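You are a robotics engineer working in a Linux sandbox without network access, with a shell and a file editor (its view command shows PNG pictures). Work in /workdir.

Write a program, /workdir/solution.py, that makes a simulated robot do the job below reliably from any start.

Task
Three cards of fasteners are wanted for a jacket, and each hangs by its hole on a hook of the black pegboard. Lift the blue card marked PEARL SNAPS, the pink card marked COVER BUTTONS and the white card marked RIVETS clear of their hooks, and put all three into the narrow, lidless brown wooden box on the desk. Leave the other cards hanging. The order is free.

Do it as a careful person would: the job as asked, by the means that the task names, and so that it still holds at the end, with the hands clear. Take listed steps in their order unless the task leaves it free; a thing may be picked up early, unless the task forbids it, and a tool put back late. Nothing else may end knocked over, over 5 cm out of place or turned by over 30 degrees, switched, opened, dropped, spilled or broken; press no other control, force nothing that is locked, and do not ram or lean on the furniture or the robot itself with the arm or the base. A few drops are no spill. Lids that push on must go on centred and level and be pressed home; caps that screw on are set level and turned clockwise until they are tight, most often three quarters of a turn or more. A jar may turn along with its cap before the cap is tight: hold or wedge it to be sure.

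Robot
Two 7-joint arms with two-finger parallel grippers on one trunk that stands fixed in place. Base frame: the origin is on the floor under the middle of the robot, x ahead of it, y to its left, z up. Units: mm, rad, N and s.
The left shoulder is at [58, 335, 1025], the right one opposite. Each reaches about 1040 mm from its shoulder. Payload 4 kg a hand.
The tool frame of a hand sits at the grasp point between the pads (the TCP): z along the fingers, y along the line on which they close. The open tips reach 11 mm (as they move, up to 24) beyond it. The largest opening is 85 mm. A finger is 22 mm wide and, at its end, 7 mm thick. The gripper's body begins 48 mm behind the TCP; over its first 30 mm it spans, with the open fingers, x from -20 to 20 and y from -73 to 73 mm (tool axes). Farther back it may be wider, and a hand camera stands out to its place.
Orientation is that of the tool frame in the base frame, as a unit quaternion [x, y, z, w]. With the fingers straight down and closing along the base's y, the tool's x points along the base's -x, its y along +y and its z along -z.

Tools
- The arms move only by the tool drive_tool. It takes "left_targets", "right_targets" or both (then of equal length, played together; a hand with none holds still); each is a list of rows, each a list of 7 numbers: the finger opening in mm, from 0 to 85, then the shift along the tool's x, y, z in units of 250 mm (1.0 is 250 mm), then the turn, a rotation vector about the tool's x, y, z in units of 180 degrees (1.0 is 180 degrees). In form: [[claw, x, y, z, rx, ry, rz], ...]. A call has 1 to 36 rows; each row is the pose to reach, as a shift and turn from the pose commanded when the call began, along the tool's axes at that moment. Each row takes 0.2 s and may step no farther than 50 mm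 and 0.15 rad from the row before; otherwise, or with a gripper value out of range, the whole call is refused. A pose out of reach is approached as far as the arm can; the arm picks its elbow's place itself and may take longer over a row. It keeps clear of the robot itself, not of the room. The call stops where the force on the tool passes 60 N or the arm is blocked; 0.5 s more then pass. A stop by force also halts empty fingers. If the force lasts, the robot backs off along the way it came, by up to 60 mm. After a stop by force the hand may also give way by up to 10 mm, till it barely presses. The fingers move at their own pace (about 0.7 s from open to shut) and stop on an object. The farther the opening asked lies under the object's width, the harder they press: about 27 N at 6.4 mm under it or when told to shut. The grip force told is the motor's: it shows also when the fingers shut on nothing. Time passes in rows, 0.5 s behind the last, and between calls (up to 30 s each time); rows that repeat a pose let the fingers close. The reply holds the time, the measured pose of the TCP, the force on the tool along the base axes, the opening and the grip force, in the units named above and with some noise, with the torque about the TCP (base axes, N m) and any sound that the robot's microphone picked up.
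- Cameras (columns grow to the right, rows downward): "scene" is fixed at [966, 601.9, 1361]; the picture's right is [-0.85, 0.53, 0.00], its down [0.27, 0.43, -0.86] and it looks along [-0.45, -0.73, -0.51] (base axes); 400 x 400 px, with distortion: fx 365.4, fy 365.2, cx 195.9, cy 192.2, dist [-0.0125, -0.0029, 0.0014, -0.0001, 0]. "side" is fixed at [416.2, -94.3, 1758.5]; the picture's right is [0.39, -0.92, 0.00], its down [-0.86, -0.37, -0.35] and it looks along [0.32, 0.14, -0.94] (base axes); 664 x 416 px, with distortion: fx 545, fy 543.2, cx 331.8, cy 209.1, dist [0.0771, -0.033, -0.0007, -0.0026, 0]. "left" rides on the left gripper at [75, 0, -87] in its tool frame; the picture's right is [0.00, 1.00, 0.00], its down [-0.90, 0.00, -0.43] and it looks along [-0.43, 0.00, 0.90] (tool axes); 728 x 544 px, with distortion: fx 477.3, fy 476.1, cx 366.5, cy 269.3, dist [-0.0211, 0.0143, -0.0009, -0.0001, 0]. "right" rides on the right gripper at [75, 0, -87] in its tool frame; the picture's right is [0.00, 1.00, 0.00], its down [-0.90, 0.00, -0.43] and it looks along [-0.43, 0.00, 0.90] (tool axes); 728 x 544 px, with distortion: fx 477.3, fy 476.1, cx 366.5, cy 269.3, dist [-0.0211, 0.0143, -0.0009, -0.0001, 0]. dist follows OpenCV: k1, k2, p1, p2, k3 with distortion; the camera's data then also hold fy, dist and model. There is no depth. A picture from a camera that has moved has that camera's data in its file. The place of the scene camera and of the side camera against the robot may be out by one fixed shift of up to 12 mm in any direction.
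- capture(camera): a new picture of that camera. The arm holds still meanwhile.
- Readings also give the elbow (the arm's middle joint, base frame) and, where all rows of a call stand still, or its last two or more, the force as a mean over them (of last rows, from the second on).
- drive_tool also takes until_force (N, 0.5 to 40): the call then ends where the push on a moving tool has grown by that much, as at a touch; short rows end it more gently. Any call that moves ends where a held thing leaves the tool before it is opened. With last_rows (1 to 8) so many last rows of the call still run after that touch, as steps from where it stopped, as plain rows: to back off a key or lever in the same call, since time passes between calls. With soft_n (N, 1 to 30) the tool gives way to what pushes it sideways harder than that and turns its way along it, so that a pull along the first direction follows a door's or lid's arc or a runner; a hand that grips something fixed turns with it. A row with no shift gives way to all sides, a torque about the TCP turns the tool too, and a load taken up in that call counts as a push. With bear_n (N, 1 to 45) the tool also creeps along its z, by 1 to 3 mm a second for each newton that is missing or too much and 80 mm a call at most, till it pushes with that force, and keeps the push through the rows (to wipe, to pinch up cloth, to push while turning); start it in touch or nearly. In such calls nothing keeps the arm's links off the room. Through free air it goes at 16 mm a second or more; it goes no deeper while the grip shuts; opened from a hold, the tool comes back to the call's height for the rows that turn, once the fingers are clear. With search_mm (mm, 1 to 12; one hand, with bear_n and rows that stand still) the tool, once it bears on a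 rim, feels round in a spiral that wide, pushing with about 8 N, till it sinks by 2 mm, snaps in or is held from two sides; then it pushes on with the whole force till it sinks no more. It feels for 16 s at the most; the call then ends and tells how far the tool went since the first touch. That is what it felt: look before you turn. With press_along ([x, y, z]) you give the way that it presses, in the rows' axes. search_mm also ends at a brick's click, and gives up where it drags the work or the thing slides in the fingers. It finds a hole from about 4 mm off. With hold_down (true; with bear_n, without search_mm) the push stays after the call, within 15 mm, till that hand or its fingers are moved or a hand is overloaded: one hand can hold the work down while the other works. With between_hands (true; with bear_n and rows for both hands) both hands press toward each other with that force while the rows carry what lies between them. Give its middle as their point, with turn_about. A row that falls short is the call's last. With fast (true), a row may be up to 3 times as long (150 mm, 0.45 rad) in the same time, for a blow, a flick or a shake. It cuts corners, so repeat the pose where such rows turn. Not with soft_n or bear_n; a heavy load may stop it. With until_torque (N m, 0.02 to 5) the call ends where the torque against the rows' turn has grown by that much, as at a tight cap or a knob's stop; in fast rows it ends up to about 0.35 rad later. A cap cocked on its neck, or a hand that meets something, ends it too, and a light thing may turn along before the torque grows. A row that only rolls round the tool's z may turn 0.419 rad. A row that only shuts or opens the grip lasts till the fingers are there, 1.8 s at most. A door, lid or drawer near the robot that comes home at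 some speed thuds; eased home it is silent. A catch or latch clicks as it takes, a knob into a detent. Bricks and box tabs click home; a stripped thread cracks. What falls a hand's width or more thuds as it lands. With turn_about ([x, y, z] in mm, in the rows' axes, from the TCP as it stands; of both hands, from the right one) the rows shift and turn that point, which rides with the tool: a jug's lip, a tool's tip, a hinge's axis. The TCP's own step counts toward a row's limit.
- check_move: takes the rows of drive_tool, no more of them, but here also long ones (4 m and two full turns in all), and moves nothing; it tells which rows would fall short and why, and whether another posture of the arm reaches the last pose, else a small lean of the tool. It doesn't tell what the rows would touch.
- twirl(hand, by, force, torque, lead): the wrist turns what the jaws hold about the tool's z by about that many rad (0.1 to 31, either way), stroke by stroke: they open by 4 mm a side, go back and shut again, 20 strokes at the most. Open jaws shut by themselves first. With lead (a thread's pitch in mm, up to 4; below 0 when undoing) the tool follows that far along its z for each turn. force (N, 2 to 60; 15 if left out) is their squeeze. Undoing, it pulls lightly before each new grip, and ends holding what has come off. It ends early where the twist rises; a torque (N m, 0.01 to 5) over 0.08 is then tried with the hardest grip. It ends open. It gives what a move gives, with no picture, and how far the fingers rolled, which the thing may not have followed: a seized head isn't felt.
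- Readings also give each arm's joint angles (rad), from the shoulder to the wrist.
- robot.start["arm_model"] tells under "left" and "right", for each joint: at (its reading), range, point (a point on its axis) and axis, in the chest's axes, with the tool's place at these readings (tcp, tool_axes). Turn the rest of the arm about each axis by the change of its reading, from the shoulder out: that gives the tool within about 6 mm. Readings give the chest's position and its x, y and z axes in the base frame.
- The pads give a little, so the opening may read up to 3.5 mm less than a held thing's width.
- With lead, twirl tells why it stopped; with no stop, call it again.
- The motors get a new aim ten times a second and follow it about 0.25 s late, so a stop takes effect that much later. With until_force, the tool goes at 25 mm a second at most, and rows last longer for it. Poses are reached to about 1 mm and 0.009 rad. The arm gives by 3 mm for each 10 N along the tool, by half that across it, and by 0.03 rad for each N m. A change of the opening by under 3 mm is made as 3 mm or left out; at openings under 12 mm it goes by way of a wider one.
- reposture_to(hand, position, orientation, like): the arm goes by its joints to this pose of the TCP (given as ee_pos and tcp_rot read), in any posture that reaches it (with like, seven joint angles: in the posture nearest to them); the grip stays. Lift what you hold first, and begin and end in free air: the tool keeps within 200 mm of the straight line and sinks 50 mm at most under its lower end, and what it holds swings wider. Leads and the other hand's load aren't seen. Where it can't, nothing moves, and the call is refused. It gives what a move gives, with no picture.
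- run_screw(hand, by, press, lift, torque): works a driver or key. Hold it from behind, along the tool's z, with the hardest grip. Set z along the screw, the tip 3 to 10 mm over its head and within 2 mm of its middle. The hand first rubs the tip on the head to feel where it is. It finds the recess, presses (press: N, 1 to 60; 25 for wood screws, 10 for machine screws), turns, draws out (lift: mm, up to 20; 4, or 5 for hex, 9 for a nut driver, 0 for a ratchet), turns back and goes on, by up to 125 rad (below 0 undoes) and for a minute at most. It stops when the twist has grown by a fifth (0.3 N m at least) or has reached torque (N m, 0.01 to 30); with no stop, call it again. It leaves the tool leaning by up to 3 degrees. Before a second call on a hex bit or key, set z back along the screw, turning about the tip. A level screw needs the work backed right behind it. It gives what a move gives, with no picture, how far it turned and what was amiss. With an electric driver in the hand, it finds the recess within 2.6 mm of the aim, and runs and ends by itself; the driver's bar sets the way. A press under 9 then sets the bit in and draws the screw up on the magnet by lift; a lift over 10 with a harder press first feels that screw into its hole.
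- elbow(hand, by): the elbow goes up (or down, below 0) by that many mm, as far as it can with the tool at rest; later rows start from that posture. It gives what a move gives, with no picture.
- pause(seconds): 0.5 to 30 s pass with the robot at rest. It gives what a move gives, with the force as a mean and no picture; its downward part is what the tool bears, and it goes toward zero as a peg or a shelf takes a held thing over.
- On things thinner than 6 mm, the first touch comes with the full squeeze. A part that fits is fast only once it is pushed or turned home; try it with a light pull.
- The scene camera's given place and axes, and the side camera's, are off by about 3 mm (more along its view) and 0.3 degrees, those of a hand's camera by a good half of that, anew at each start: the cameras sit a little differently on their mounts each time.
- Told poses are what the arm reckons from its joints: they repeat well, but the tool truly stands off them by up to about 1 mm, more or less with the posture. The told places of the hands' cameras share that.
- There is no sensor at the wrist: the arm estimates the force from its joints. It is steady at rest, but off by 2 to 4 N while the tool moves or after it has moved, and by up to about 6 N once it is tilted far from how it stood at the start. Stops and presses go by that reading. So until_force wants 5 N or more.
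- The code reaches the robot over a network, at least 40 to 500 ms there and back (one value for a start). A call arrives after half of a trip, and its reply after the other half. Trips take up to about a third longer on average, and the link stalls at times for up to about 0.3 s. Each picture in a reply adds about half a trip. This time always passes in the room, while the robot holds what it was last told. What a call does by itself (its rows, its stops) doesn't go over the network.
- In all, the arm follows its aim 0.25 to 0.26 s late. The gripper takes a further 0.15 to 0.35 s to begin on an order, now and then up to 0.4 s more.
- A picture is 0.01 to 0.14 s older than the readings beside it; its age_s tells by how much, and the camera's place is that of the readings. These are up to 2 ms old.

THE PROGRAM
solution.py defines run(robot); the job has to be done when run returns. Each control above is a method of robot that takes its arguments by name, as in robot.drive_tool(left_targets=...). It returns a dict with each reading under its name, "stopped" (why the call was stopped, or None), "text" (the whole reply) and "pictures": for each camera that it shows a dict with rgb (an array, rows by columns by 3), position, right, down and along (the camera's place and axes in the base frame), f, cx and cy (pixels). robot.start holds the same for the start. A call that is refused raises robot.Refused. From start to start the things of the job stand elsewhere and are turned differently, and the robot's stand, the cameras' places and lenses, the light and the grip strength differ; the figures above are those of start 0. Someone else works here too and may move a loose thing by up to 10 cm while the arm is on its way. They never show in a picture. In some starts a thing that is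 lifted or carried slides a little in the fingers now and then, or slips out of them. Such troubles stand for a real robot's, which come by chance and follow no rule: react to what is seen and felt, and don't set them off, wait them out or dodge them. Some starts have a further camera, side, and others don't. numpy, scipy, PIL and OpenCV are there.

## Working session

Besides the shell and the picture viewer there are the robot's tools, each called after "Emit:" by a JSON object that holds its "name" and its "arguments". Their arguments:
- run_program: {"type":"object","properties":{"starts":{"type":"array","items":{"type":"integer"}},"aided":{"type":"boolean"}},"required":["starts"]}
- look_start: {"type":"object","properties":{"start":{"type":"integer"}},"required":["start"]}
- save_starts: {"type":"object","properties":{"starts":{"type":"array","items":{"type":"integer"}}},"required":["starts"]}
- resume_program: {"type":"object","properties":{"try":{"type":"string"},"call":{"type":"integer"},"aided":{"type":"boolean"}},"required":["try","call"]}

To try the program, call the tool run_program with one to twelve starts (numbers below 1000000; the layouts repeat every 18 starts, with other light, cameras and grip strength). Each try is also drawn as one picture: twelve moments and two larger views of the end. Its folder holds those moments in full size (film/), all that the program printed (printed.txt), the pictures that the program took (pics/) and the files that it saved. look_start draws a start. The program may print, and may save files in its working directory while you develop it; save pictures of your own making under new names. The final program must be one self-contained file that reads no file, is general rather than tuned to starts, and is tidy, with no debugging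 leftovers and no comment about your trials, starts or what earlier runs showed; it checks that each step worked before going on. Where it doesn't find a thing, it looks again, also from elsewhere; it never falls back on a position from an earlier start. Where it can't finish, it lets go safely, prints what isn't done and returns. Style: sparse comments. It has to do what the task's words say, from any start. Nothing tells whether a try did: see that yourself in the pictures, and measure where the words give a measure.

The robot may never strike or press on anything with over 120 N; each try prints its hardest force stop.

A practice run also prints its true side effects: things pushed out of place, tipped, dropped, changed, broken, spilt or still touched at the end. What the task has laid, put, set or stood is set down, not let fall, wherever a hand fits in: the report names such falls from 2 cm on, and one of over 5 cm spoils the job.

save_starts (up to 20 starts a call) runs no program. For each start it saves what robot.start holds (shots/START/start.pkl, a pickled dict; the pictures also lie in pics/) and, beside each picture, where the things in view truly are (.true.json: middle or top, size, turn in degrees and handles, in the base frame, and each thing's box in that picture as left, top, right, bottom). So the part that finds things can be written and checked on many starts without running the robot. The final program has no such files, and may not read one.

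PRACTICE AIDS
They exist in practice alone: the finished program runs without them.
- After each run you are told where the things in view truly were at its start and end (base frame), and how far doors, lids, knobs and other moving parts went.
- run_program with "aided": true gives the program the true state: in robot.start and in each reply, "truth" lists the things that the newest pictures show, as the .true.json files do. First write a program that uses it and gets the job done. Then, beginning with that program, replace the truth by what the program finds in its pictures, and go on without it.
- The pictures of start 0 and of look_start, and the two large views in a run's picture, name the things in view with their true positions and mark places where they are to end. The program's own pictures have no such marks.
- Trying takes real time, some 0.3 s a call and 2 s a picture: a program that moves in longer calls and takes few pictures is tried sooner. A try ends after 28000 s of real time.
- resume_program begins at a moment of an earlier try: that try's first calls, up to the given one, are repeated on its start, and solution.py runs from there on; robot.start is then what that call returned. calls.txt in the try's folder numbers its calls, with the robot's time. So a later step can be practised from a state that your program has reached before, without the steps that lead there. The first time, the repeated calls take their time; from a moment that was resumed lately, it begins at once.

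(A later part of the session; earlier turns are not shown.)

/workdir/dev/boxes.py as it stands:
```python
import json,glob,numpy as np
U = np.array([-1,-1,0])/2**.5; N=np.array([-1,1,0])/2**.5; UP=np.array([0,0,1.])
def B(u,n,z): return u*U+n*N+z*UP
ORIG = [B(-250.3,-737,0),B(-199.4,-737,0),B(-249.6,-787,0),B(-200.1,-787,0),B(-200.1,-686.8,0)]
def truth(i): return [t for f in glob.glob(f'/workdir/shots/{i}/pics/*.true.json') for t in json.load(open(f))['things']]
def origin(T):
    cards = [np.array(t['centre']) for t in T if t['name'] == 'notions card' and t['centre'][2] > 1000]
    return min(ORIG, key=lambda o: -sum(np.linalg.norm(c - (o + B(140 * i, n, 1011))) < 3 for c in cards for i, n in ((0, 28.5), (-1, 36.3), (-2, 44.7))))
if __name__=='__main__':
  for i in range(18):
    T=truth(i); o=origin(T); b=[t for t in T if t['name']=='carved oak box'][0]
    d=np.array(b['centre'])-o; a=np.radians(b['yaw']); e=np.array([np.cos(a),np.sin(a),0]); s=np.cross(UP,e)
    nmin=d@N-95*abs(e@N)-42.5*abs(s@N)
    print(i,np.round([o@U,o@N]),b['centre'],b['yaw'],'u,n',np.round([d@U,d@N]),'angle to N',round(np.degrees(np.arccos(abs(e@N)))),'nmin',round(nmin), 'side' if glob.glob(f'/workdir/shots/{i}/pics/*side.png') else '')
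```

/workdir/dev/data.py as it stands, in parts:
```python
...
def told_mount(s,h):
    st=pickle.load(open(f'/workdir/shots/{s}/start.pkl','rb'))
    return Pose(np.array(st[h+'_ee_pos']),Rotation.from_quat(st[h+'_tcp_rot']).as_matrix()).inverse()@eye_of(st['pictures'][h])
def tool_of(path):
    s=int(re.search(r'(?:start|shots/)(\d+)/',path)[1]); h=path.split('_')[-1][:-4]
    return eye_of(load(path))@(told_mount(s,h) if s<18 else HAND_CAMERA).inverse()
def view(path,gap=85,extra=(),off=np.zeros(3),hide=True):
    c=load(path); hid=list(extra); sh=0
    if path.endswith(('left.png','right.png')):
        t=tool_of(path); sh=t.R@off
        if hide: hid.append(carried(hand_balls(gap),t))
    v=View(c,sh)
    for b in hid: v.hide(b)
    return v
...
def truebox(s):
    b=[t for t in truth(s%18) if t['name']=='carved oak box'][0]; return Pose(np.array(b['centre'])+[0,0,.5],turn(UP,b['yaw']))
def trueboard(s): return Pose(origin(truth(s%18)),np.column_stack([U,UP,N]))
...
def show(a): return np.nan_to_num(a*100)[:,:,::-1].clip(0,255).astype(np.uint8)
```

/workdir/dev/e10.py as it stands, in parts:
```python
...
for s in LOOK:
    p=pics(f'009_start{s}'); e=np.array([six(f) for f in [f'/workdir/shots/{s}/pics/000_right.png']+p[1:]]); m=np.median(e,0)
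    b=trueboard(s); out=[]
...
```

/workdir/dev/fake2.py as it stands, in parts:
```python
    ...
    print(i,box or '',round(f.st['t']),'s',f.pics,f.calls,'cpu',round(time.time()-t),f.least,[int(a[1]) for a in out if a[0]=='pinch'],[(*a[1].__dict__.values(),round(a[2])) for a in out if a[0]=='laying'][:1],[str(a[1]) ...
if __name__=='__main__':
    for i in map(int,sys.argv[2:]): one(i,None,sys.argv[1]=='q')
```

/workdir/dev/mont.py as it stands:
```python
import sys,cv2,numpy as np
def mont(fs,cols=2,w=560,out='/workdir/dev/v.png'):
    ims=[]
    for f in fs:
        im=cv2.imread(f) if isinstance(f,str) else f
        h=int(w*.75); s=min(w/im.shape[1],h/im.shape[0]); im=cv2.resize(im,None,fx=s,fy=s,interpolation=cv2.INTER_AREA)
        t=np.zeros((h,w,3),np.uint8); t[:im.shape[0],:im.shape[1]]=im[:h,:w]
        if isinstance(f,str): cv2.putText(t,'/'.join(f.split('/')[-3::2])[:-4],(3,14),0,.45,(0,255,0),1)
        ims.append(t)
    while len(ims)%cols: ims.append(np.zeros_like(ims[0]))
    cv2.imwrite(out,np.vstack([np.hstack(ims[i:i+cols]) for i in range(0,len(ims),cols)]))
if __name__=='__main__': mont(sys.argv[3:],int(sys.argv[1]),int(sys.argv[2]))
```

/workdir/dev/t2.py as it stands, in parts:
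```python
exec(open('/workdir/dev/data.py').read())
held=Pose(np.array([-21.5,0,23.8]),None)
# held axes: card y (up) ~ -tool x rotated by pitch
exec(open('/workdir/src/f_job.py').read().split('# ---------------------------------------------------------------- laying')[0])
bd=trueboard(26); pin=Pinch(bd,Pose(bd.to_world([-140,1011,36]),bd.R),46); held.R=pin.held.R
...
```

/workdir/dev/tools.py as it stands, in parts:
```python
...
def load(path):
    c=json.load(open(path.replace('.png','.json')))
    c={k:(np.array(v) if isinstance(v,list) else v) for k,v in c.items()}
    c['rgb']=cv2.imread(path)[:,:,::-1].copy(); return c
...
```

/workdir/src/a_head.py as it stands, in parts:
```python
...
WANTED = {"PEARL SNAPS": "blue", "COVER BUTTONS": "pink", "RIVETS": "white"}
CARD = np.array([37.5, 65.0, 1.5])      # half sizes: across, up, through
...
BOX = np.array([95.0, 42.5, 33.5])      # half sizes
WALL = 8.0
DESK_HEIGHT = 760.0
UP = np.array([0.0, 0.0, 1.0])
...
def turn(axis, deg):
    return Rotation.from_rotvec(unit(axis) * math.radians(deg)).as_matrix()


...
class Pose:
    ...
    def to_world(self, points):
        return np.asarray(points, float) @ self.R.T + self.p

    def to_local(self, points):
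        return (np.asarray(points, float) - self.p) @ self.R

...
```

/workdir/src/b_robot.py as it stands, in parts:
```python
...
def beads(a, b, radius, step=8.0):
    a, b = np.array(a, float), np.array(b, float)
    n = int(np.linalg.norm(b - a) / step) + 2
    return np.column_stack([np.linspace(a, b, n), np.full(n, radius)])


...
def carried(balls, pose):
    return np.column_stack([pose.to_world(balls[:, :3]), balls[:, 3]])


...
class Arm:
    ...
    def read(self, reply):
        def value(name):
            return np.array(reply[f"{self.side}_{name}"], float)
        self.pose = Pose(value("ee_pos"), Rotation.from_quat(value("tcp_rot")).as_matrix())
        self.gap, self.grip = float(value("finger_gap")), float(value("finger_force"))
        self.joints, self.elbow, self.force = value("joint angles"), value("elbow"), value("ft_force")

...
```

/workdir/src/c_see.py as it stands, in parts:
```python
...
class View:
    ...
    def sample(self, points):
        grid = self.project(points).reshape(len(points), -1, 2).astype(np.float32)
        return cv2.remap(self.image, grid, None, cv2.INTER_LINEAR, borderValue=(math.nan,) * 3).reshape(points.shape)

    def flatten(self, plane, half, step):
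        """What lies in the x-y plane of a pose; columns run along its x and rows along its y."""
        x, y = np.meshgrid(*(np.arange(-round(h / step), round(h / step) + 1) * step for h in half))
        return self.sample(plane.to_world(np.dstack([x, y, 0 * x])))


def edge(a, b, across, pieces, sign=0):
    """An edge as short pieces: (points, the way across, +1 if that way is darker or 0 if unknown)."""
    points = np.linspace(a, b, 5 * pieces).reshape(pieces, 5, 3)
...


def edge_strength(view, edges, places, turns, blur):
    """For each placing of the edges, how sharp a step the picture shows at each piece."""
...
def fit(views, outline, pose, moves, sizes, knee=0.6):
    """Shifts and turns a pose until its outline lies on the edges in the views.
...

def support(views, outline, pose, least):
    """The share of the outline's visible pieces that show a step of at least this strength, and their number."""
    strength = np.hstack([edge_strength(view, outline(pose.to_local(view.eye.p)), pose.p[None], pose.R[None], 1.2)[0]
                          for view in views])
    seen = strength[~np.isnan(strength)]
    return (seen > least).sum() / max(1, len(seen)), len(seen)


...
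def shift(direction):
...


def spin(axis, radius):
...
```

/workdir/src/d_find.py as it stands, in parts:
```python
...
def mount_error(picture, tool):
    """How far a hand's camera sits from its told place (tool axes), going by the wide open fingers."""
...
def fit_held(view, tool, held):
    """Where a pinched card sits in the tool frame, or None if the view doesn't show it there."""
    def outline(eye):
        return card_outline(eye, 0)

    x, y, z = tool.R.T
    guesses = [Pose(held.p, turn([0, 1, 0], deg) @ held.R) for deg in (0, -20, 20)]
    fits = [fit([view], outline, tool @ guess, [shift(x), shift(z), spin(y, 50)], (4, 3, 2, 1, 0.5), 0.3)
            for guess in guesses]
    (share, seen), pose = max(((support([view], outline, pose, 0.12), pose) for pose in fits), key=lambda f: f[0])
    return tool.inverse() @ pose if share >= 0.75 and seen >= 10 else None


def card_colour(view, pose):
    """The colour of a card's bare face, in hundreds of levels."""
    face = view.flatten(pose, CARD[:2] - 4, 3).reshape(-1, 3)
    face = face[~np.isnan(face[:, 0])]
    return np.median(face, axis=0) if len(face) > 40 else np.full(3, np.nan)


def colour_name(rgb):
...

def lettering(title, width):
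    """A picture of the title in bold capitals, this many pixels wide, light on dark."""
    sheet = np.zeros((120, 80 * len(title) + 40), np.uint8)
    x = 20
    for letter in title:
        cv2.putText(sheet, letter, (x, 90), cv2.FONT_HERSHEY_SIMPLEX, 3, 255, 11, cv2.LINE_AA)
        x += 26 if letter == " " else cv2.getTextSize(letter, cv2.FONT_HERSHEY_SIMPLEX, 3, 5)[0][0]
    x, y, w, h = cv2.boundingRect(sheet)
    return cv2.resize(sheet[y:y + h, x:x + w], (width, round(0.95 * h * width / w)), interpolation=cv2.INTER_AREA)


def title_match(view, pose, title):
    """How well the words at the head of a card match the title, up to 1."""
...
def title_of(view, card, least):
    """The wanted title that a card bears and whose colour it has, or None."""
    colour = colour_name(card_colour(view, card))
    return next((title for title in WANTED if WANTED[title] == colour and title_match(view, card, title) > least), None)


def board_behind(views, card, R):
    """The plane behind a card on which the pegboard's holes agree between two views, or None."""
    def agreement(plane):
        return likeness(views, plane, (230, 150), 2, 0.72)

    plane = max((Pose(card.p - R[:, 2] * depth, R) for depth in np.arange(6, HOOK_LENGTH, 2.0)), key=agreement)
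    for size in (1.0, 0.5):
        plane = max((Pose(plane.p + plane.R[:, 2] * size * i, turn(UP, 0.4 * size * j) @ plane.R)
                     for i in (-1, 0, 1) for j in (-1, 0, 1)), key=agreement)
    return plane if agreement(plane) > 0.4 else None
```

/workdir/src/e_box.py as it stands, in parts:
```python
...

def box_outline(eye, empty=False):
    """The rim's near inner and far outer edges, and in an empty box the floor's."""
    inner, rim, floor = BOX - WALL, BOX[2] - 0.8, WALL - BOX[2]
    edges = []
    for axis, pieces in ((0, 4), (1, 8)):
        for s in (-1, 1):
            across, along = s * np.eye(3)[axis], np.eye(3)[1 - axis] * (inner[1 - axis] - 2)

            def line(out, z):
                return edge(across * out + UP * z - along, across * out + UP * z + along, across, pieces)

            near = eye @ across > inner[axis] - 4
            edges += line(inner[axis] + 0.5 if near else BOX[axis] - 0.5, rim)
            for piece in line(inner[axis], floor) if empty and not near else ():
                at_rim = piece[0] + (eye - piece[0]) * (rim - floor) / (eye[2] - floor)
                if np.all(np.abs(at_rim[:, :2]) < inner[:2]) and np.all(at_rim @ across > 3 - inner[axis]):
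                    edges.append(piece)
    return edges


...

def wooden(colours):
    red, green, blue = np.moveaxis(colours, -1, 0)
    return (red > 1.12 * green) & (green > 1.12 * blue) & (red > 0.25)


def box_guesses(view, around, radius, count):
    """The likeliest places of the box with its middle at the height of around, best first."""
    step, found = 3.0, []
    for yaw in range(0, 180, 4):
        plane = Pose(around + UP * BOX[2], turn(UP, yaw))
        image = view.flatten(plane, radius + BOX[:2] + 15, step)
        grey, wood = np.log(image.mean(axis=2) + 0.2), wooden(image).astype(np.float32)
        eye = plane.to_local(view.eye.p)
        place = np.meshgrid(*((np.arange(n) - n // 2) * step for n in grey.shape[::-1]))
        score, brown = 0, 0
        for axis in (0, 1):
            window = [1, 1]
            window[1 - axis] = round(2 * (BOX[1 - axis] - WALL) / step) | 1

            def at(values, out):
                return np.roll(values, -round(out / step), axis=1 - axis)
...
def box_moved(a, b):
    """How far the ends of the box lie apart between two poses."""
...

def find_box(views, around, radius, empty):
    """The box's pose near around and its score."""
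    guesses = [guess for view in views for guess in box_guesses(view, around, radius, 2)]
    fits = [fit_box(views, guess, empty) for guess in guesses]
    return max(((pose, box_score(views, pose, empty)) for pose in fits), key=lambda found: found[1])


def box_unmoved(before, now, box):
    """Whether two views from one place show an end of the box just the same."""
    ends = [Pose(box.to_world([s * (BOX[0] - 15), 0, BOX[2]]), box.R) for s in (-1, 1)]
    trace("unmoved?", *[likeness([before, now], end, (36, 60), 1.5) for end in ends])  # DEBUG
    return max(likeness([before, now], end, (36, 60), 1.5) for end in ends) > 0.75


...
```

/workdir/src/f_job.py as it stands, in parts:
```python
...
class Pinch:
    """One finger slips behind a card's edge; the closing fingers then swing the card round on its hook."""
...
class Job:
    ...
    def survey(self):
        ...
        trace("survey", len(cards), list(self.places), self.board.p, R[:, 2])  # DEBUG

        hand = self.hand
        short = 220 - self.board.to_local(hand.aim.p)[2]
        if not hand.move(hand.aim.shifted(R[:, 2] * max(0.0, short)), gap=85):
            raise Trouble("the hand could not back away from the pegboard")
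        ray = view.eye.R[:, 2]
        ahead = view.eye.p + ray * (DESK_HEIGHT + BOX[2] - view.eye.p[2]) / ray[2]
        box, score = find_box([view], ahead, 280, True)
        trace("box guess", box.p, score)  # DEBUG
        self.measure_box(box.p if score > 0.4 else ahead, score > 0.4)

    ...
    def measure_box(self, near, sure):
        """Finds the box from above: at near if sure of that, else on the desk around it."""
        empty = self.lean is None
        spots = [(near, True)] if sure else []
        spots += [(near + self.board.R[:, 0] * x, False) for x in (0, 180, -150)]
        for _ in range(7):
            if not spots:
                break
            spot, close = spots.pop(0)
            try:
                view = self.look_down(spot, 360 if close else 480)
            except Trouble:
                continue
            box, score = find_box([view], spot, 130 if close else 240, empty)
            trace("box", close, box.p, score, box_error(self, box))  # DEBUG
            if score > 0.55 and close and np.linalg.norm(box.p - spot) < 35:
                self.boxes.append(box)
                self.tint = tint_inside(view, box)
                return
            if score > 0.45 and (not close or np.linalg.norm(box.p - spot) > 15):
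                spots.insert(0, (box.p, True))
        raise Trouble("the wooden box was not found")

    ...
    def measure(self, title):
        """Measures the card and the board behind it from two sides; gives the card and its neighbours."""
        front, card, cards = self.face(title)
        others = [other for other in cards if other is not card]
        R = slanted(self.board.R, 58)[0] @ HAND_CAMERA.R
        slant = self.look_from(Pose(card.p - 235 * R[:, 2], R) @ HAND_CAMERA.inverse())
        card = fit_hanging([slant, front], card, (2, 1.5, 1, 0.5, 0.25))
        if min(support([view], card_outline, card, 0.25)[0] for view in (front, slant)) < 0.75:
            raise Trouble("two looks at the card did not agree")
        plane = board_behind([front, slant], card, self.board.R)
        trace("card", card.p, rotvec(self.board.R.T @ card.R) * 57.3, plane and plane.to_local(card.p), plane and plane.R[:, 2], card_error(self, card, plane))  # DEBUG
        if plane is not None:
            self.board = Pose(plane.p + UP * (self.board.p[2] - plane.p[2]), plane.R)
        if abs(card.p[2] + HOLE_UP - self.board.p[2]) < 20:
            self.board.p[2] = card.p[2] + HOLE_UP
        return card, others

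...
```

View /workdir/dev/v.png

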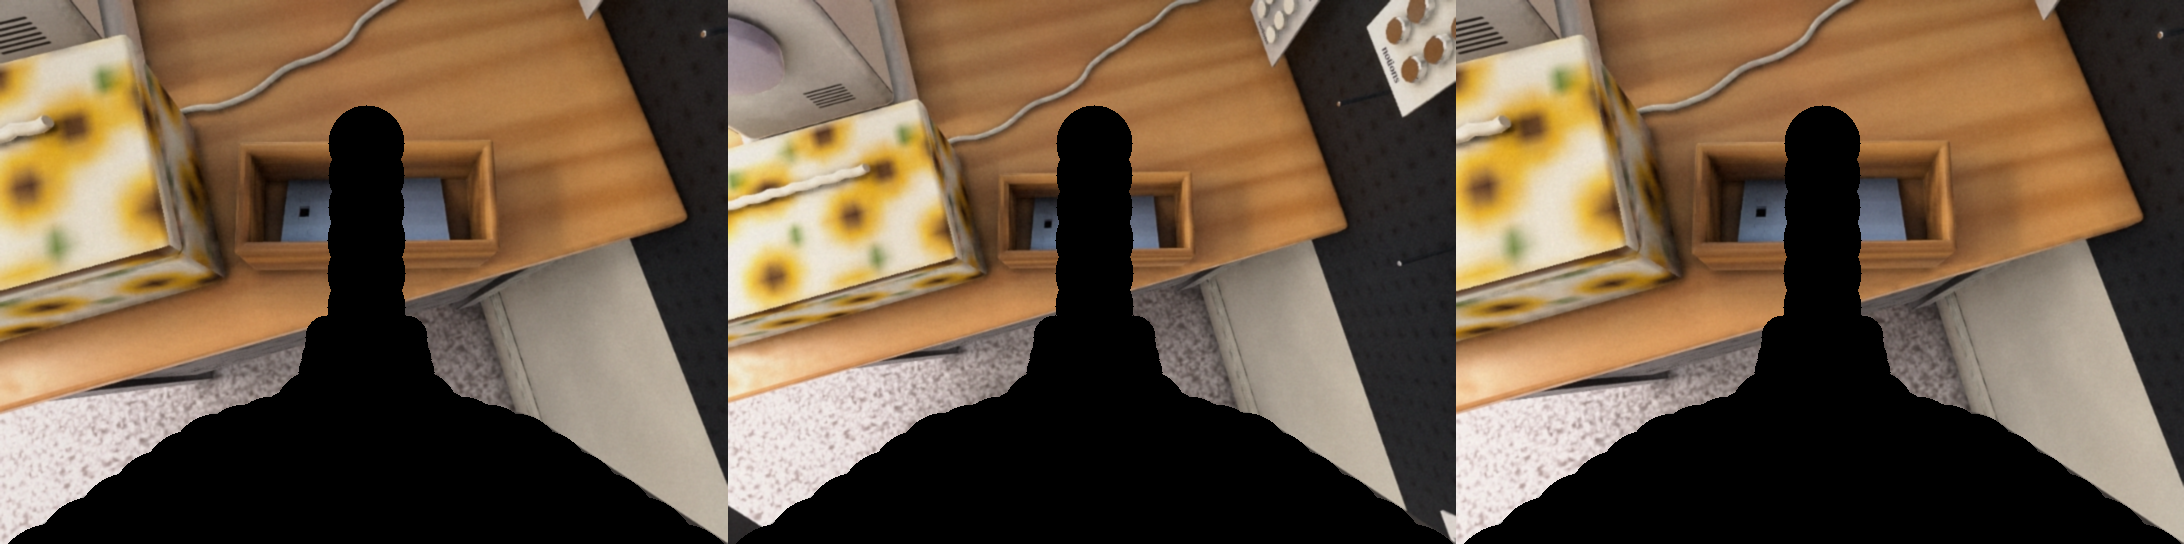

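Emit:
{"name": "save_starts", "arguments": {"starts": [18,19,20,22,25,26,27,28,31,35]}}

```text
shots/18: start.pkl, pics/000_scene.true.json, pics/000_right.true.json, pics/000_left.true.json, pics/000_side.true.json
shots/19: start.pkl, pics/000_scene.true.json, pics/000_right.true.json, pics/000_left.true.json, pics/000_side.true.json
shots/20: start.pkl, pics/000_scene.true.json, pics/000_right.true.json, pics/000_left.true.json, pics/000_side.true.json
shots/22: start.pkl, pics/000_scene.true.json, pics/000_right.true.json, pics/000_left.true.json, pics/000_side.true.json
shots/25: start.pkl, pics/000_scene.true.json, pics/000_right.true.json, pics/000_left.true.json, pics/000_side.true.json
shots/26: start.pkl, pics/000_scene.true.json, pics/000_right.true.json, pics/000_left.true.json, pics/000_side.true.json
shots/27: start.pkl, pics/000_scene.true.json, pics/000_right.true.json, pics/000_left.true.json, pics/000_side.true.json
shots/28: start.pkl, pics/000_scene.true.json, pics/000_right.true.json, pics/000_left.true.json, pics/000_side.true.json
shots/31: start.pkl, pics/000_scene.true.json, pics/000_right.true.json, pics/000_left.true.json, pics/000_side.true.json
shots/35: start.pkl, pics/000_scene.true.json, pics/000_right.true.json, pics/000_left.true.json, pics/000_side.true.json
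```

```bash
cd /workdir && sed -i 's/(told_mount(s,h) if s<18 else HAND_CAMERA)/(told_mount(s,h) if glob.glob(f"\/workdir\/shots\/{s}\/start.pkl") else HAND_CAMERA)/' dev/data.py && cat > dev/tops.py <<'E'
exec(open('/workdir/dev/data.py').read())
def tops(prefixes=('012','013','014')):
    out=[]
    for pre in prefixes:
      for d in sorted(glob.glob(f'/workdir/runs/{pre}_*')):
        s=int(d.split('start')[1]); k=0
        if not glob.glob(f'/workdir/shots/{s}/start.pkl'): continue
        f0=d+'/pics/000_right.png'; off=mount_error(load(f0),tool_of(f0))
        for f in sorted(glob.glob(d+'/pics/*_right.png'))[1:]:
            c=json.load(open(f.replace('.png','.json')))
            if c['along'][2]<-0.8:
                held=s==26 and f[-13:-10] in ('074','078','082','087','091')
                out.append((f,s,k,off,held)); k+=1
    return out
if __name__=='__main__':
    T=tops(); pickle.dump(T,open('/workdir/dev/tops.pkl','wb')); print(len(T)); ims=[]
    for f,s,k,off,held in T:
        if held: continue
        v=view(f,off=off,hide=False); tb=truebox(s)
        im=show(v.flatten(Pose(tb.p+UP*BOX[2],tb.R),(115,62),.8)).copy()
        for x in (-95,-87,87,95): cv2.line(im,(int((x+115)/.8),0),(int((x+115)/.8),10),(0,255,0))
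        for y in (-42.5,-34.5,34.5,42.5): cv2.line(im,(0,int((y+62)/.8+.5)),(15,int((y+62)/.8+.5)),(0,255,0))
        cv2.putText(im,f'{s}/{k} '+str(np.round(tb.to_local(v.eye.p)[:2]).astype(int)),(20,14),0,.45,(0,255,0)); ims.append(im)
    while len(ims)%6: ims.append(ims[0]*0)
    cv2.imwrite('/workdir/dev/v.png',np.vstack([np.hstack(ims[i:i+6]) for i in range(0,len(ims),6)]))
E
python3 dev/tops.py
```

```text
41
```

View /workdir/dev/v.png

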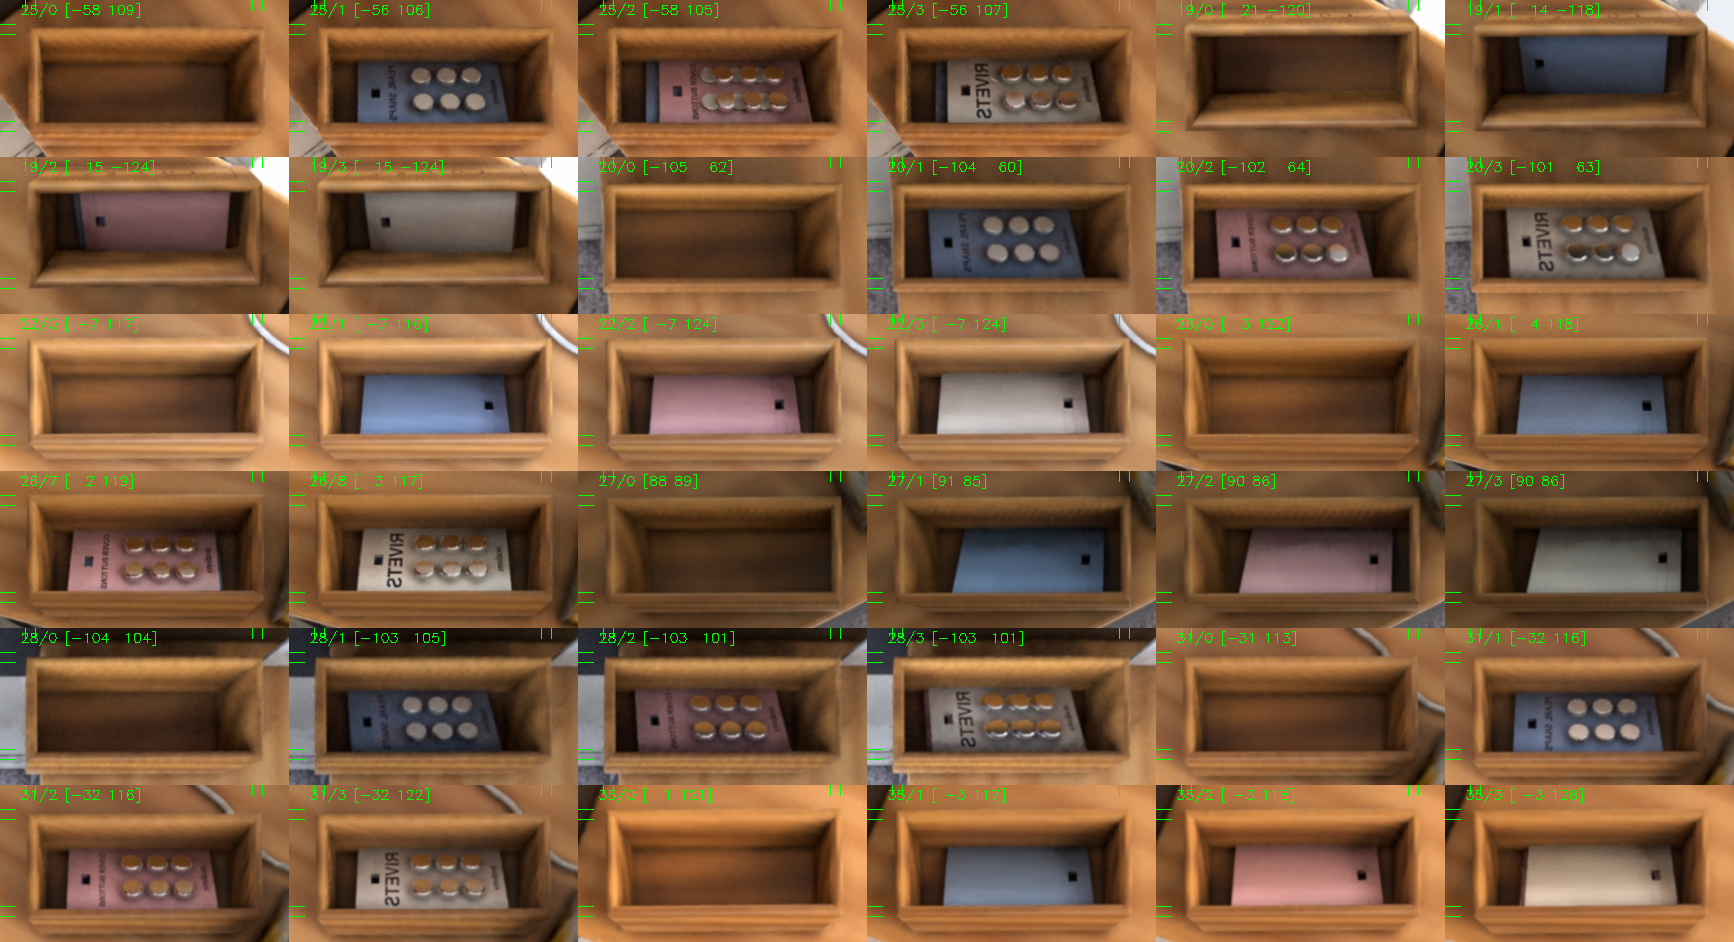

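```bash
cd /workdir && cat > dev/t3.py <<'E'
exec(open('/workdir/dev/data.py').read())
T=pickle.load(open('/workdir/dev/tops.pkl','rb'))
V=[(view(f,gap=2.7 if held else 85,off=off),s,k) for f,s,k,off,held in T]
def err(p,b): return np.array([*b.to_local(p.p)[:2], np.degrees(np.arcsin(p.R[:, 0] @ b.R[:, 1] * np.sign(p.R[:, 0] @ b.R[:, 0])))])
def mk(crease,floor_always):
  def outline(eye,empty):
    inner, rim, floor = BOX - WALL, BOX[2] - 0.8, WALL - BOX[2]+(0 if empty else 5)
    edges = []
    for axis, pieces in ((0, 4), (1, 8)):
        for s in (-1, 1):
            across, along = s * np.eye(3)[axis], np.eye(3)[1 - axis] * (inner[1 - axis] - 2)
            def line(out, z,n=pieces):
                return edge(across * out + UP * z - along, across * out + UP * z + along, across, n)
            near = eye @ across > inner[axis] - 4
            edges += line(inner[axis] + 0.5 if near else BOX[axis] - 0.5, rim)
            if crease: edges += line(inner[axis] + 0.5 if not near else BOX[axis] - 0.5, rim,pieces//crease)
            for piece in line(inner[axis], floor) if (empty or floor_always) and not near else ():
                at_rim = piece[0] + (eye - piece[0]) * (rim - floor) / (eye[2] - floor)
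                if np.all(np.abs(at_rim[:, :2]) < inner[:2]) and np.all(at_rim @ across > 3 - inner[axis]):
                    edges.append(piece)
    return edges
  return outline
def fitb(views,pose,empty,ol,k1,k2):
    o=lambda eye:ol(eye,empty)
    along, across, turning = shift(pose.R[:, 0]), shift(pose.R[:, 1]), spin(UP, 70)
    for moves in ([across, turning], [along], [across, turning]):
        pose = fit(views, o, pose, moves, [1.4], k1)
    return fit(views, o, pose, [along, across, turning], (1, 0.5), k2)
rng=np.random.default_rng(0)
for crease,fa,k1,k2 in [(0,0,.08,.15),(0,0,.2,.2),(0,0,.4,.4),(0,1,.08,.15),(0,1,.2,.2),(1,0,.08,.15),(1,0,.2,.2),(2,0,.2,.2),(1,1,.2,.2),(1,0,.4,.4)]:
    E=[]
    for v,s,k in V:
        tb=truebox(s)
        for d in ((6,8,3),(-6,-8,-3),(0,0,0)):
            g=Pose(tb.to_world([d[0],d[1],0]),turn(UP,d[2])@tb.R)
            E.append([*err(fitb([v],g,k==0,mk(crease,fa),k1,k2),tb),k==0,s])
    E=np.array(E)
    for e in (1,0):
        A=np.abs(E[E[:,3]==e][:,:3]); print(crease,fa,k1,k2,'empty' if e else 'cards','rms',np.sqrt((A**2).mean(0)),'max',A.max(0),'n>4',(A[:,:2].max(1)>4).sum(),len(A))
E
time python3 dev/t3.py
```

```text
0 0 0.08 0.15 empty rms [3.8 2.1 0.4] max [15.   4.9  0.7] n>4 4 27
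0 0 0.08 0.15 cards rms [3.5 2.7 0.5] max [14.   5.6  3. ] n>4 31 96
0 0 0.2 0.2 empty rms [4.2 2.3 0.4] max [15.   4.9  0.7] n>4 7 27
0 0 0.2 0.2 cards rms [4.2 2.6 0.5] max [14.   5.6  3. ] n>4 32 96
0 0 0.4 0.4 empty rms [6.4 2.3 0.4] max [21.1  4.9  0.7] n>4 9 27
0 0 0.4 0.4 cards rms [4.1 2.6 0.6] max [14.5  5.2  3.9] n>4 34 96
0 1 0.08 0.15 empty rms [3.8 2.1 0.4] max [15.   4.9  0.7] n>4 4 27
0 1 0.08 0.15 cards rms [3.5 2.2 0.4] max [17.3  5.2  1.2] n>4 16 96
0 1 0.2 0.2 empty rms [4.2 2.3 0.4] max [15.   4.9  0.7] n>4 7 27
0 1 0.2 0.2 cards rms [4.7 2.3 0.4] max [18.3  5.2  1.2] n>4 21 96
1 0 0.08 0.15 empty rms [2.5 1.8 0.4] max [8.1 3.5 0.7] n>4 2 27
1 0 0.08 0.15 cards rms [2.7 2.4 0.3] max [7.2 8.3 0.8] n>4 17 96
1 0 0.2 0.2 empty rms [3.1 1.7 0.3] max [9.  3.6 0.7] n>4 3 27
1 0 0.2 0.2 cards rms [3.  2.2 0.3] max [9.1 6.1 0.9] n>4 18 96
2 0 0.2 0.2 empty rms [2.7 1.7 0.4] max [11.2  3.6  0.7] n>4 1 27
2 0 0.2 0.2 cards rms [3.6 2.3 0.4] max [14.5  8.8  1.3] n>4 18 96
1 1 0.2 0.2 empty rms [3.1 1.7 0.3] max [9.  3.6 0.7] n>4 3 27
1 1 0.2 0.2 cards rms [2.2 2.2 0.3] max [9.1 5.9 0.9] n>4 9 96
1 0 0.4 0.4 empty rms [2.6 1.7 0.3] max [8.6 3.6 0.7] n>4 2 27
1 0 0.4 0.4 cards rms [3.1 2.3 0.3] max [9.1 8.1 0.9] n>4 19 96
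real	1m47.901s
user	1m33.509s
sys	0m18.669s
```

```bash
cd /workdir && cat > dev/t4.py <<'E'
exec(open('/workdir/dev/data.py').read())
T=pickle.load(open('/workdir/dev/tops.pkl','rb'))
W=430;H=300
can=np.full((H*3,W*4,3),255,np.uint8)
cols=[(255,0,0),(0,160,0),(0,0,255),(0,160,160),(160,0,160),(160,160,0),(0,0,0),(120,120,120),(0,100,255)]
ss=sorted({t[1] for t in T})
for f,s,k,off,held in T:
    if held or k not in (0,1): continue
    v=view(f,off=off); tb=truebox(s); pl=Pose(tb.p+UP*(BOX[2]-.5),tb.R); eye=tb.to_local(v.eye.p)
    g=v.flatten(pl,(120,67.5),.5).mean(2)
    for ax in (0,1):
        prof=g[135-60:135+60].mean(0) if ax==0 else g[:,240-160:240+160].mean(1)
        x=(np.arange(len(prof))-len(prof)//2)*.5
        for sg in (-1,1):
            near=eye[ax]*sg>BOX[ax]-WALL-4
            d=x*sg-(BOX[ax]-4); m=np.abs(d)<21
            y=np.log(prof[m]/prof[np.abs(d)<2].mean())
            ox=W*(2*ax+near); oy=H*k
            pts=np.column_stack([ox+W/2+d[m]*10,oy+H*.4-y*200]); pts=pts[~np.isnan(pts[:,1])].astype(np.int32)
            cv2.polylines(can,[pts],False,cols[ss.index(s)],1,cv2.LINE_AA)
for i,n in enumerate(('end far','end near','side far','side near')):
    cv2.putText(can,n+' (out ->)',(i*W+10,15),0,.5,(0,0,0))
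    for d in (-4,4): cv2.line(can,(int(i*W+W/2+d*10),0),(int(i*W+W/2+d*10),2*H),(180,180,180))
cv2.imwrite('/workdir/dev/v.png',can[:2*H+60])
E
python3 dev/t4.py
```

```text
(no output)
```

View /workdir/dev/v.png

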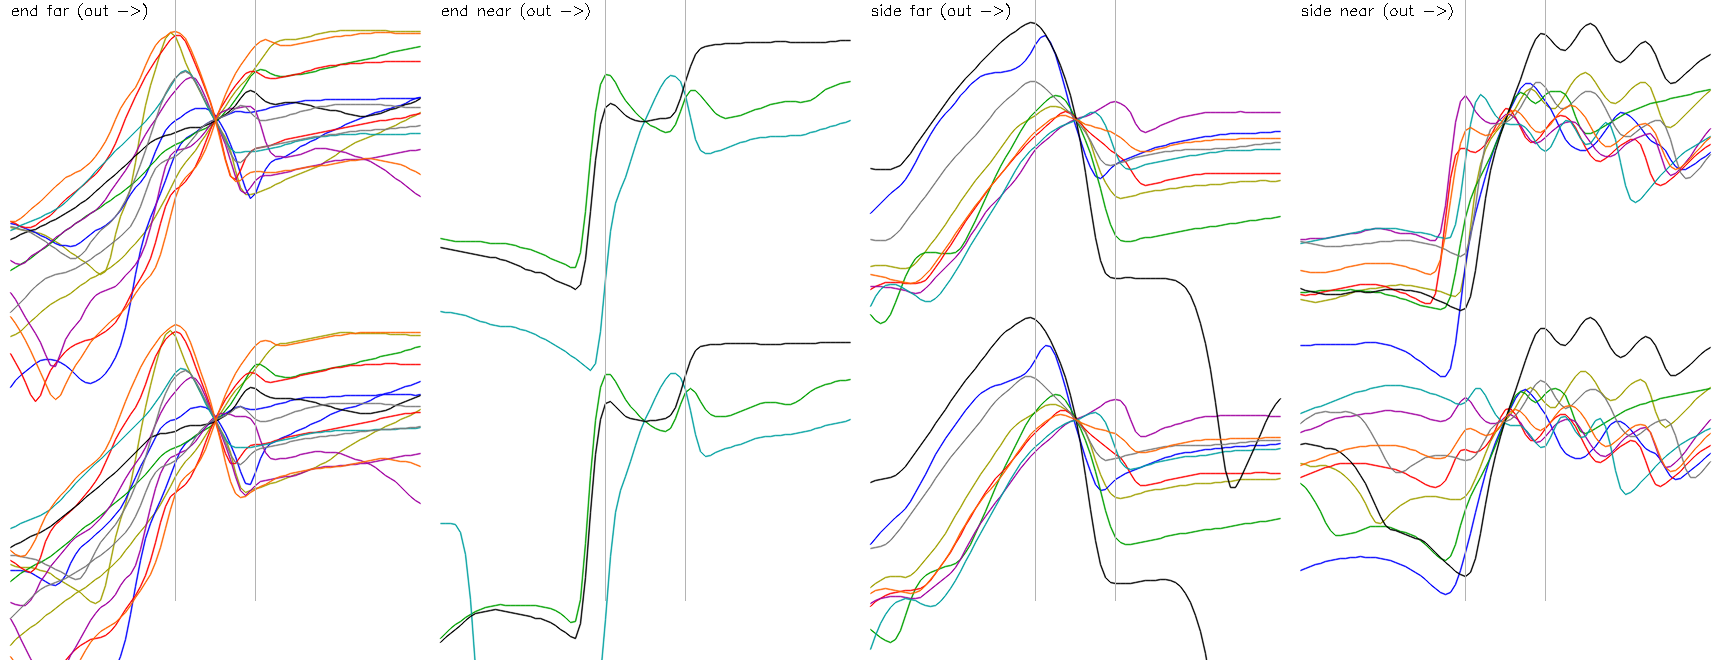

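```bash
cd /workdir && python3 - <<'E'
s=open('dev/t3.py').read()
a=s.index('def mk('); b=s.index('def fitb')
s=s[:a]+'''def mk(mode,off):
  def outline(eye,empty):
    inner, rim, floor = BOX - WALL, BOX[2] - 0.8, WALL - BOX[2]+(0 if empty else 5)
    edges = []
    for axis, pieces in ((0, 4), (1, 8)):
        for s in (-1, 1):
            across, along = s * np.eye(3)[axis], np.eye(3)[1 - axis] * (inner[1 - axis] - 2)
            def line(out, z,sign=0):
                return edge(across * out + UP * z - along, across * out + UP * z + along, -across, pieces,sign)
            near = eye @ across > inner[axis] - 4
            if near: edges += line(inner[axis] + 0.5, rim)*(2 if 'D' in mode else 1)
            else:
                edges += line(BOX[axis] - 0.5, rim)
                if 'I' in mode and (axis==0 or 'S' in mode): edges += line(inner[axis]-off, rim,1)
            for piece in line(inner[axis], floor) if (empty or 'F' in mode) and not near else ():
                at_rim = piece[0] + (eye - piece[0]) * (rim - floor) / (eye[2] - floor)
                if np.all(np.abs(at_rim[:, :2]) < inner[:2]) and np.all(at_rim @ across > 3 - inner[axis]):
                    edges.append(piece)
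    return edges
  return outline
'''+s[b:]
a=s.index('for crease,fa'); b=s.index('\n',a)
s=s[:a]+"for crease,fa,k1,k2 in eval(sys.argv[1]):"+s[b:]
s=s.replace("len(A))","len(A),sorted({int(x) for x in E[(E[:,3]==e)&(np.abs(E[:,:2]).max(1)>4)][:,4]}))")
open('dev/t3.py','w').write(s)
E
nproc; for v in "('D',0,.1,.15),('DF',0,.1,.15)" "('DI',2,.1,.15),('DIF',2,.1,.15)" "('DIS',2,.1,.15),('DISF',2,.1,.15)" "('DI',3,.15,.15),('DI',1,.15,.15)"; do python3 dev/t3.py "[$v]" & done; wait
```

```text
2
DI 3 0.15 0.15 empty rms [2.8 2.2 0.4] max [11.2  4.9  0.7] n>4 5 27 [19, 22, 25]
DI 3 0.15 0.15 cards rms [3.6 2.9 0.4] max [14.5  9.8  2.8] n>4 27 96 [19, 20, 22, 25, 26, 27, 28, 31, 35]
DI 1 0.15 0.15 empty rms [2.3 2.  0.4] max [10.2  4.7  0.7] n>4 3 27 [19, 25]
DI 1 0.15 0.15 cards rms [2.6 2.9 0.7] max [14.   9.8  5. ] n>4 22 96 [19, 20, 22, 26, 27, 28, 35]
DIS 2 0.1 0.15 empty rms [1.3 1.8 0.4] max [2.1 4.9 0.7] n>4 1 27 [19]
DIS 2 0.1 0.15 cards rms [2.4 2.6 0.4] max [14.   5.8  0.8] n>4 18 96 [19, 22, 26, 27, 28, 31]
DISF 2 0.1 0.15 empty rms [1.3 1.8 0.4] max [2.1 4.9 0.7] n>4 1 27 [19]
DISF 2 0.1 0.15 cards rms [2.1 2.3 0.4] max [14.   5.8  0.8] n>4 11 96 [19, 27, 28]
D 0 0.1 0.15 empty rms [4.8 1.8 0.4] max [15.   4.7  0.7] n>4 5 27 [19, 22, 25, 31, 35]
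D 0 0.1 0.15 cards rms [4.3 3.  0.6] max [14.5  9.8  3.9] n>4 37 96 [19, 20, 22, 25, 26, 27, 28, 31, 35]
DF 0 0.1 0.15 empty rms [4.8 1.8 0.4] max [15.   4.7  0.7] n>4 5 27 [19, 22, 25, 31, 35]
DF 0 0.1 0.15 cards rms [4.2 2.8 0.4] max [18.3 18.1  1.2] n>4 17 96 [19, 26, 27, 28, 31, 35]
DI 2 0.1 0.15 empty rms [1.3 2.2 0.4] max [2.1 4.9 0.7] n>4 3 27 [19]
DI 2 0.1 0.15 cards rms [2.3 3.  0.5] max [14.   9.8  2.9] n>4 19 96 [19, 20, 27, 28, 31, 35]
DIF 2 0.1 0.15 empty rms [1.3 2.2 0.4] max [2.1 4.9 0.7] n>4 3 27 [19]
DIF 2 0.1 0.15 cards rms [2.7 2.3 0.4] max [14.5  5.8  1.2] n>4 11 96 [19, 27, 28, 35]
```

```bash
cd /workdir && cp -r src dev/src_014 && python3 - <<'E'
import re
def sub(path,a,b,n=1):
    s=open(path).read(); assert s.count(a)>=1,(path,a); assert n!=1 or s.count(a)==1,(path,a,s.count(a)); open(path,'w').write(s.replace(a,b))
# colours
s=open('src/d_find.py').read()
a=s.index('def card_colour'); b=s.index('def lettering')
s=s[:a]+'''def has_colour(view, card, name):
    face = view.flatten(card, CARD[:2] - 4, 3).reshape(-1, 3)
    face = face[~np.isnan(face[:, 0])]
    if len(face) < 40:
        return False
    red, green, blue = rgb = np.median(face, axis=0)
    return {"blue": blue > 1.06 * red,
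            "pink": red > 1.05 * green and green > 0.5 * red and green - blue < 0.6 * (red - green),
            "white": min(rgb) > 0.68 * max(rgb)}[name]


'''+s[b:]
a=s.index('    colour = colour_name(card_colour'); b=s.index('def board_behind')
s=s[:a]+'''    return next((title for title, colour in WANTED.items()
                 if has_colour(view, card, colour) and title_match(view, card, title) > least), None)


'''+s[b:]
open('src/d_find.py','w').write(s)

s=open('src/e_box.py').read()
a=s.index('def box_outline'); b=s.index('def wooden')
s=s[:a]+'''def box_outline(eye):
    """The near walls' inner edges, which count double, and both edges and the feet of the far walls."""
    inner, rim, floor = BOX - WALL, BOX[2] - 0.8, WALL - BOX[2] + 2
    edges = []
    for axis, pieces in ((0, 4), (1, 8)):
        for s in (-1, 1):
            across, along = s * np.eye(3)[axis], np.eye(3)[1 - axis] * (inner[1 - axis] - 2)

            def line(out, z, sign=0):
                return edge(across * out + UP * z - along, across * out + UP * z + along, -across, pieces, sign)

            if eye @ across > inner[axis] - 4:
                edges += 2 * line(inner[axis] + 0.5, rim)
                continue
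            edges += line(BOX[axis] - 0.5, rim) + line(inner[axis] - 2, rim, 1)
            for piece in line(inner[axis], floor):
                at_rim = piece[0] + (eye - piece[0]) * (rim - floor) / (eye[2] - floor)
                if np.all(np.abs(at_rim[:, :2]) < inner[:2]) and np.all(at_rim @ across > 3 - inner[axis]):
                    edges.append(piece)
    return edges


def fit_box(view, pose):
    along, across, turning = shift(pose.R[:, 0]), shift(pose.R[:, 1]), spin(UP, 70)
    for moves in ([across, turning], [along], [across, turning]):
        pose = fit([view], box_outline, pose, moves, [1.4], 0.1)
    return fit([view], box_outline, pose, [along, across, turning], (1, 0.5), 0.15)


def box_score(view, pose):
    """How well a view bears out a box here, up to 1: crisp edges, and wood all round the rim."""
    corners = (BOX - [WALL / 2, WALL / 2, 0]) * [[-1, -1, 1], [1, -1, 1], [1, 1, 1], [-1, 1, 1]]
    colours = view.sample(pose.to_world([np.linspace(corners[i - 1], corners[i], 20) for i in range(4)]))
    colours = colours[~np.isnan(colours[..., 0])]
    if len(colours) < 40:
        return 0.0
    crisp = np.mean([support(view, box_outline, pose, least)[0] for least in (0.02, 0.04, 0.08)])
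    return crisp * wooden(colours).mean()


'''+s[b:]
a=s.index('def find_box'); b=s.index('def box_unmoved')
s=s[:a]+'''def find_box(view, around, radius):
    """The box's pose near around and its score."""
    fits = [fit_box(view, guess) for guess in box_guesses(view, around, radius, 4)]
    return max(((pose, box_score(view, pose)) for pose in fits), key=lambda found: found[1])


'''+s[b:]
s=s.replace('''        grey, wood = np.log(image.mean(axis=2) + 0.2), wooden(image).astype(np.float32)
''','''        grey = np.log(image.mean(axis=2) + 0.2)
        wood = np.where(np.isnan(grey), 0.7, wooden(image))
''')
open('src/e_box.py','w').write(s)

sub('src/c_see.py','''def support(views, outline, pose, least):
    """The share of the outline's visible pieces that show a step of at least this strength, and their number."""
    strength = np.hstack([edge_strength(view, outline(pose.to_local(view.eye.p)), pose.p[None], pose.R[None], 1.2)[0]
                          for view in views])
''','''def support(view, outline, pose, least):
    """The share of the outline's visible pieces that show a step of at least this strength, and their number."""
    strength = edge_strength(view, outline(pose.to_local(view.eye.p)), pose.p[None], pose.R[None], 1.2)[0]
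''')
sub('src/d_find.py','support([view], card_outline','support(view, card_outline')
sub('src/d_find.py','support([view], outline','support(view, outline')
sub('src/f_job.py','support([view], card_outline','support(view, card_outline')
sub('src/f_job.py','find_box([view], ahead, 280, True)','find_box(view, ahead, 280)')
sub('src/f_job.py','find_box([view], spot, 130 if close else 240, empty)','find_box(view, spot, 130 if close else 240)')
sub('src/f_job.py','        empty = self.lean is None\n','')
E
cat > dev/t5.py <<'E'
exec(open('/workdir/dev/data.py').read())
exec(open('/workdir/src/f_job.py').read().split('# ---------------------------------------------------------------- laying')[0])
T=pickle.load(open('/workdir/dev/tops.pkl','rb'))
def err(p,b): return np.array([*b.to_local(p.p)[:2], np.degrees(np.arcsin(p.R[:, 0] @ b.R[:, 1] * np.sign(p.R[:, 0] @ b.R[:, 0])))])
bd=trueboard(26); held=Pose(np.array([-21.5,0,23.8]),Pinch(bd,Pose(bd.to_world([-140,1011,36]),bd.R),46).held.R)
balls = np.vstack([beads([x, -CARD[1], 0], [x, CARD[1], 0], 7) for x in np.linspace(-CARD[0], CARD[0], 9)])
rng=np.random.default_rng(0)
if sys.argv[1]=='top':
  for f,s,k,off,h in T:
    v=view(f,gap=2.7 if h else 85,off=off,extra=[carried(balls,tool_of(f)@held)] if h else [])
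    tb=truebox(s); at=tb.p+turn(UP,rng.uniform(0,360))@[90,0,0]
    R=[(p,box_score(v,p)) for p in (fit_box(v,g) for g in box_guesses(v,at,130,4))]
    p,sc=max(R,key=lambda r:r[1]); fal=[round(x,2) for q,x in R if box_moved(q,tb)>20]
    print(s,k,'H'*h,err(p,tb),round(sc,2),max(fal or [0]),end=' | ' if k%4<3 else '\n')
else:
  for f in sorted(glob.glob('/workdir/runs/01[2-4]*/pics/004_left.png')):
    s=int(re.search(r'start(\d+)',f)[1]); v=view(f); tb=truebox(s)
    ray = v.eye.R[:, 2]; ahead = v.eye.p + ray * (DESK_HEIGHT + BOX[2] - v.eye.p[2]) / ray[2]
    R=[(p,box_score(v,p)) for p in (fit_box(v,g) for g in box_guesses(v,ahead,280,4))]
    p,sc=max(R,key=lambda r:r[1]); fal=[round(x,2) for q,x in R if box_moved(q,tb)>20]
    print(s,err(p,tb),round(sc,2),max(fal or [0]),end=' | ')
E
python3 dev/t5.py top > /tmp/a & python3 dev/t5.py left >/tmp/b; wait; cat /tmp/a; echo; cat /tmp/b
```

```text
25 0  [ 1.7  0.3 -0.1] 0.78 0.55 | 25 1  [ 1.8  0.1 -0.1] 0.76 0.59 | 25 2  [ 1.5  0.3 -0.2] 0.82 0 | 25 3  [ 1.8  0.1 -0.1] 0.77 0.49
19 0  [ 1.3 -4.6 -0.4] 0.69 0.47 | 19 1  [ 1.  -4.3 -0.4] 0.66 0 | 19 2  [ 0.6  1.1 -0.6] 0.73 0.12 | 19 3  [ 1.   0.9 -0.6] 0.69 0.24
20 0  [ 2.  -0.7 -0.3] 0.83 0 | 20 1  [ 1.6 -0.8  0. ] 0.8 0 | 20 2  [ 2.2  3.7 -0.2] 0.72 0.62 | 20 3  [ 2.4  3.9 -0.2] 0.72 0.61
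22 0  [ 0.9 -2.6 -0.3] 0.87 0 | 22 1  [ 0.9 -2.4 -0.4] 0.88 0 | 22 2  [ 0.4  5.3 -0.3] 0.74 0 | 22 3  [ 0.8 -2.1 -0.4] 0.78 0
26 0  [ 1.2 -1.9 -0.2] 0.78 0.21 | 26 1  [ 0.3 -1.8 -0.4] 0.75 0 | 26 2 H [ 1.9 -2.1  0. ] 0.77 0.3 | 26 3 H [ 9.2  8.6 -0.6] 0.54 0.43
26 4 H [ 0.1 -2.2  0. ] 0.73 0.36 | 26 5 H [ 1.1 -2.1  0. ] 0.75 0.35 | 26 6 H [39.5  4.1  4.7] 0.0 0.0 | 26 7  [ 1.7 -2.2  0. ] 0.78 0.48
26 8  [ 1.1 -2.2  0. ] 0.74 0.54 | 27 0  [-0.2 -0.5 -0.5] 0.79 0.47 | 27 1  [-0.2 -0.7 -0.3] 0.77 0.47 | 27 2  [ 4.8 -0.2 -0.3] 0.69 0.46 | 27 3  [-0.3 -0.4 -0.3] 0.69 0.4
28 0  [1.4 1.6 0.1] 0.83 0.52 | 28 1  [ 1.7  1.6 -0.7] 0.8 0 | 28 2  [ 2.   2.2 -0.3] 0.78 0.39 | 28 3  [ 1.7  5.3 -0.7] 0.78 0
31 0  [-0.1  1.1 -0.1] 0.78 0.28 | 31 1  [-0.3  1.6 -0.1] 0.78 0.48 | 31 2  [-0.   1.3 -0.1] 0.7 0.44 | 31 3  [-0.1  1.  -0.3] 0.73 0.27
35 0  [ 1.4 -2.  -0.4] 0.82 0.26 | 35 1  [ 1.9 -1.8 -0.5] 0.84 0.22 | 35 2  [ 1.8 -2.1 -0.6] 0.8 0.24 | 35 3  [ 1.1 -1.8 -0.4] 0.75 0

19 [ 3.4 -2.1 -0.5] 0.69 0.47 | 22 [ 2.5 -0.7 -0.5] 0.73 0.56 | 25 [ 0.2  0.1 -0.1] 0.64 0.41 | 27 [ 2.9  3.7 -0.4] 0.58 0 | 28 [-2.5  4.6 -0.6] 0.62 0.18 | 31 [ 0.5 -0.3  0.3] 0.61 0 | 25 [-0.   0.1 -0.6] 0.64 0.42 | 19 [ 5.2 -2.4 -0.3] 0.67 0.47 | 20 [-2.9  0.5 -0.3] 0.56 0.21 | 22 [ 2.  -0.6 -0.3] 0.74 0.56 | 26 [3.2 0.8 0.1] 0.62 0.29 | 27 [ 3.4  4.1 -0.4] 0.56 0 | 28 [-2.5  4.9 -0.2] 0.64 0 | 31 [ 0.4 -0.2 -0.1] 0.64 0.21 | 35 [ 3.   0.7 -0.2] 0.77 0.52 | 
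```

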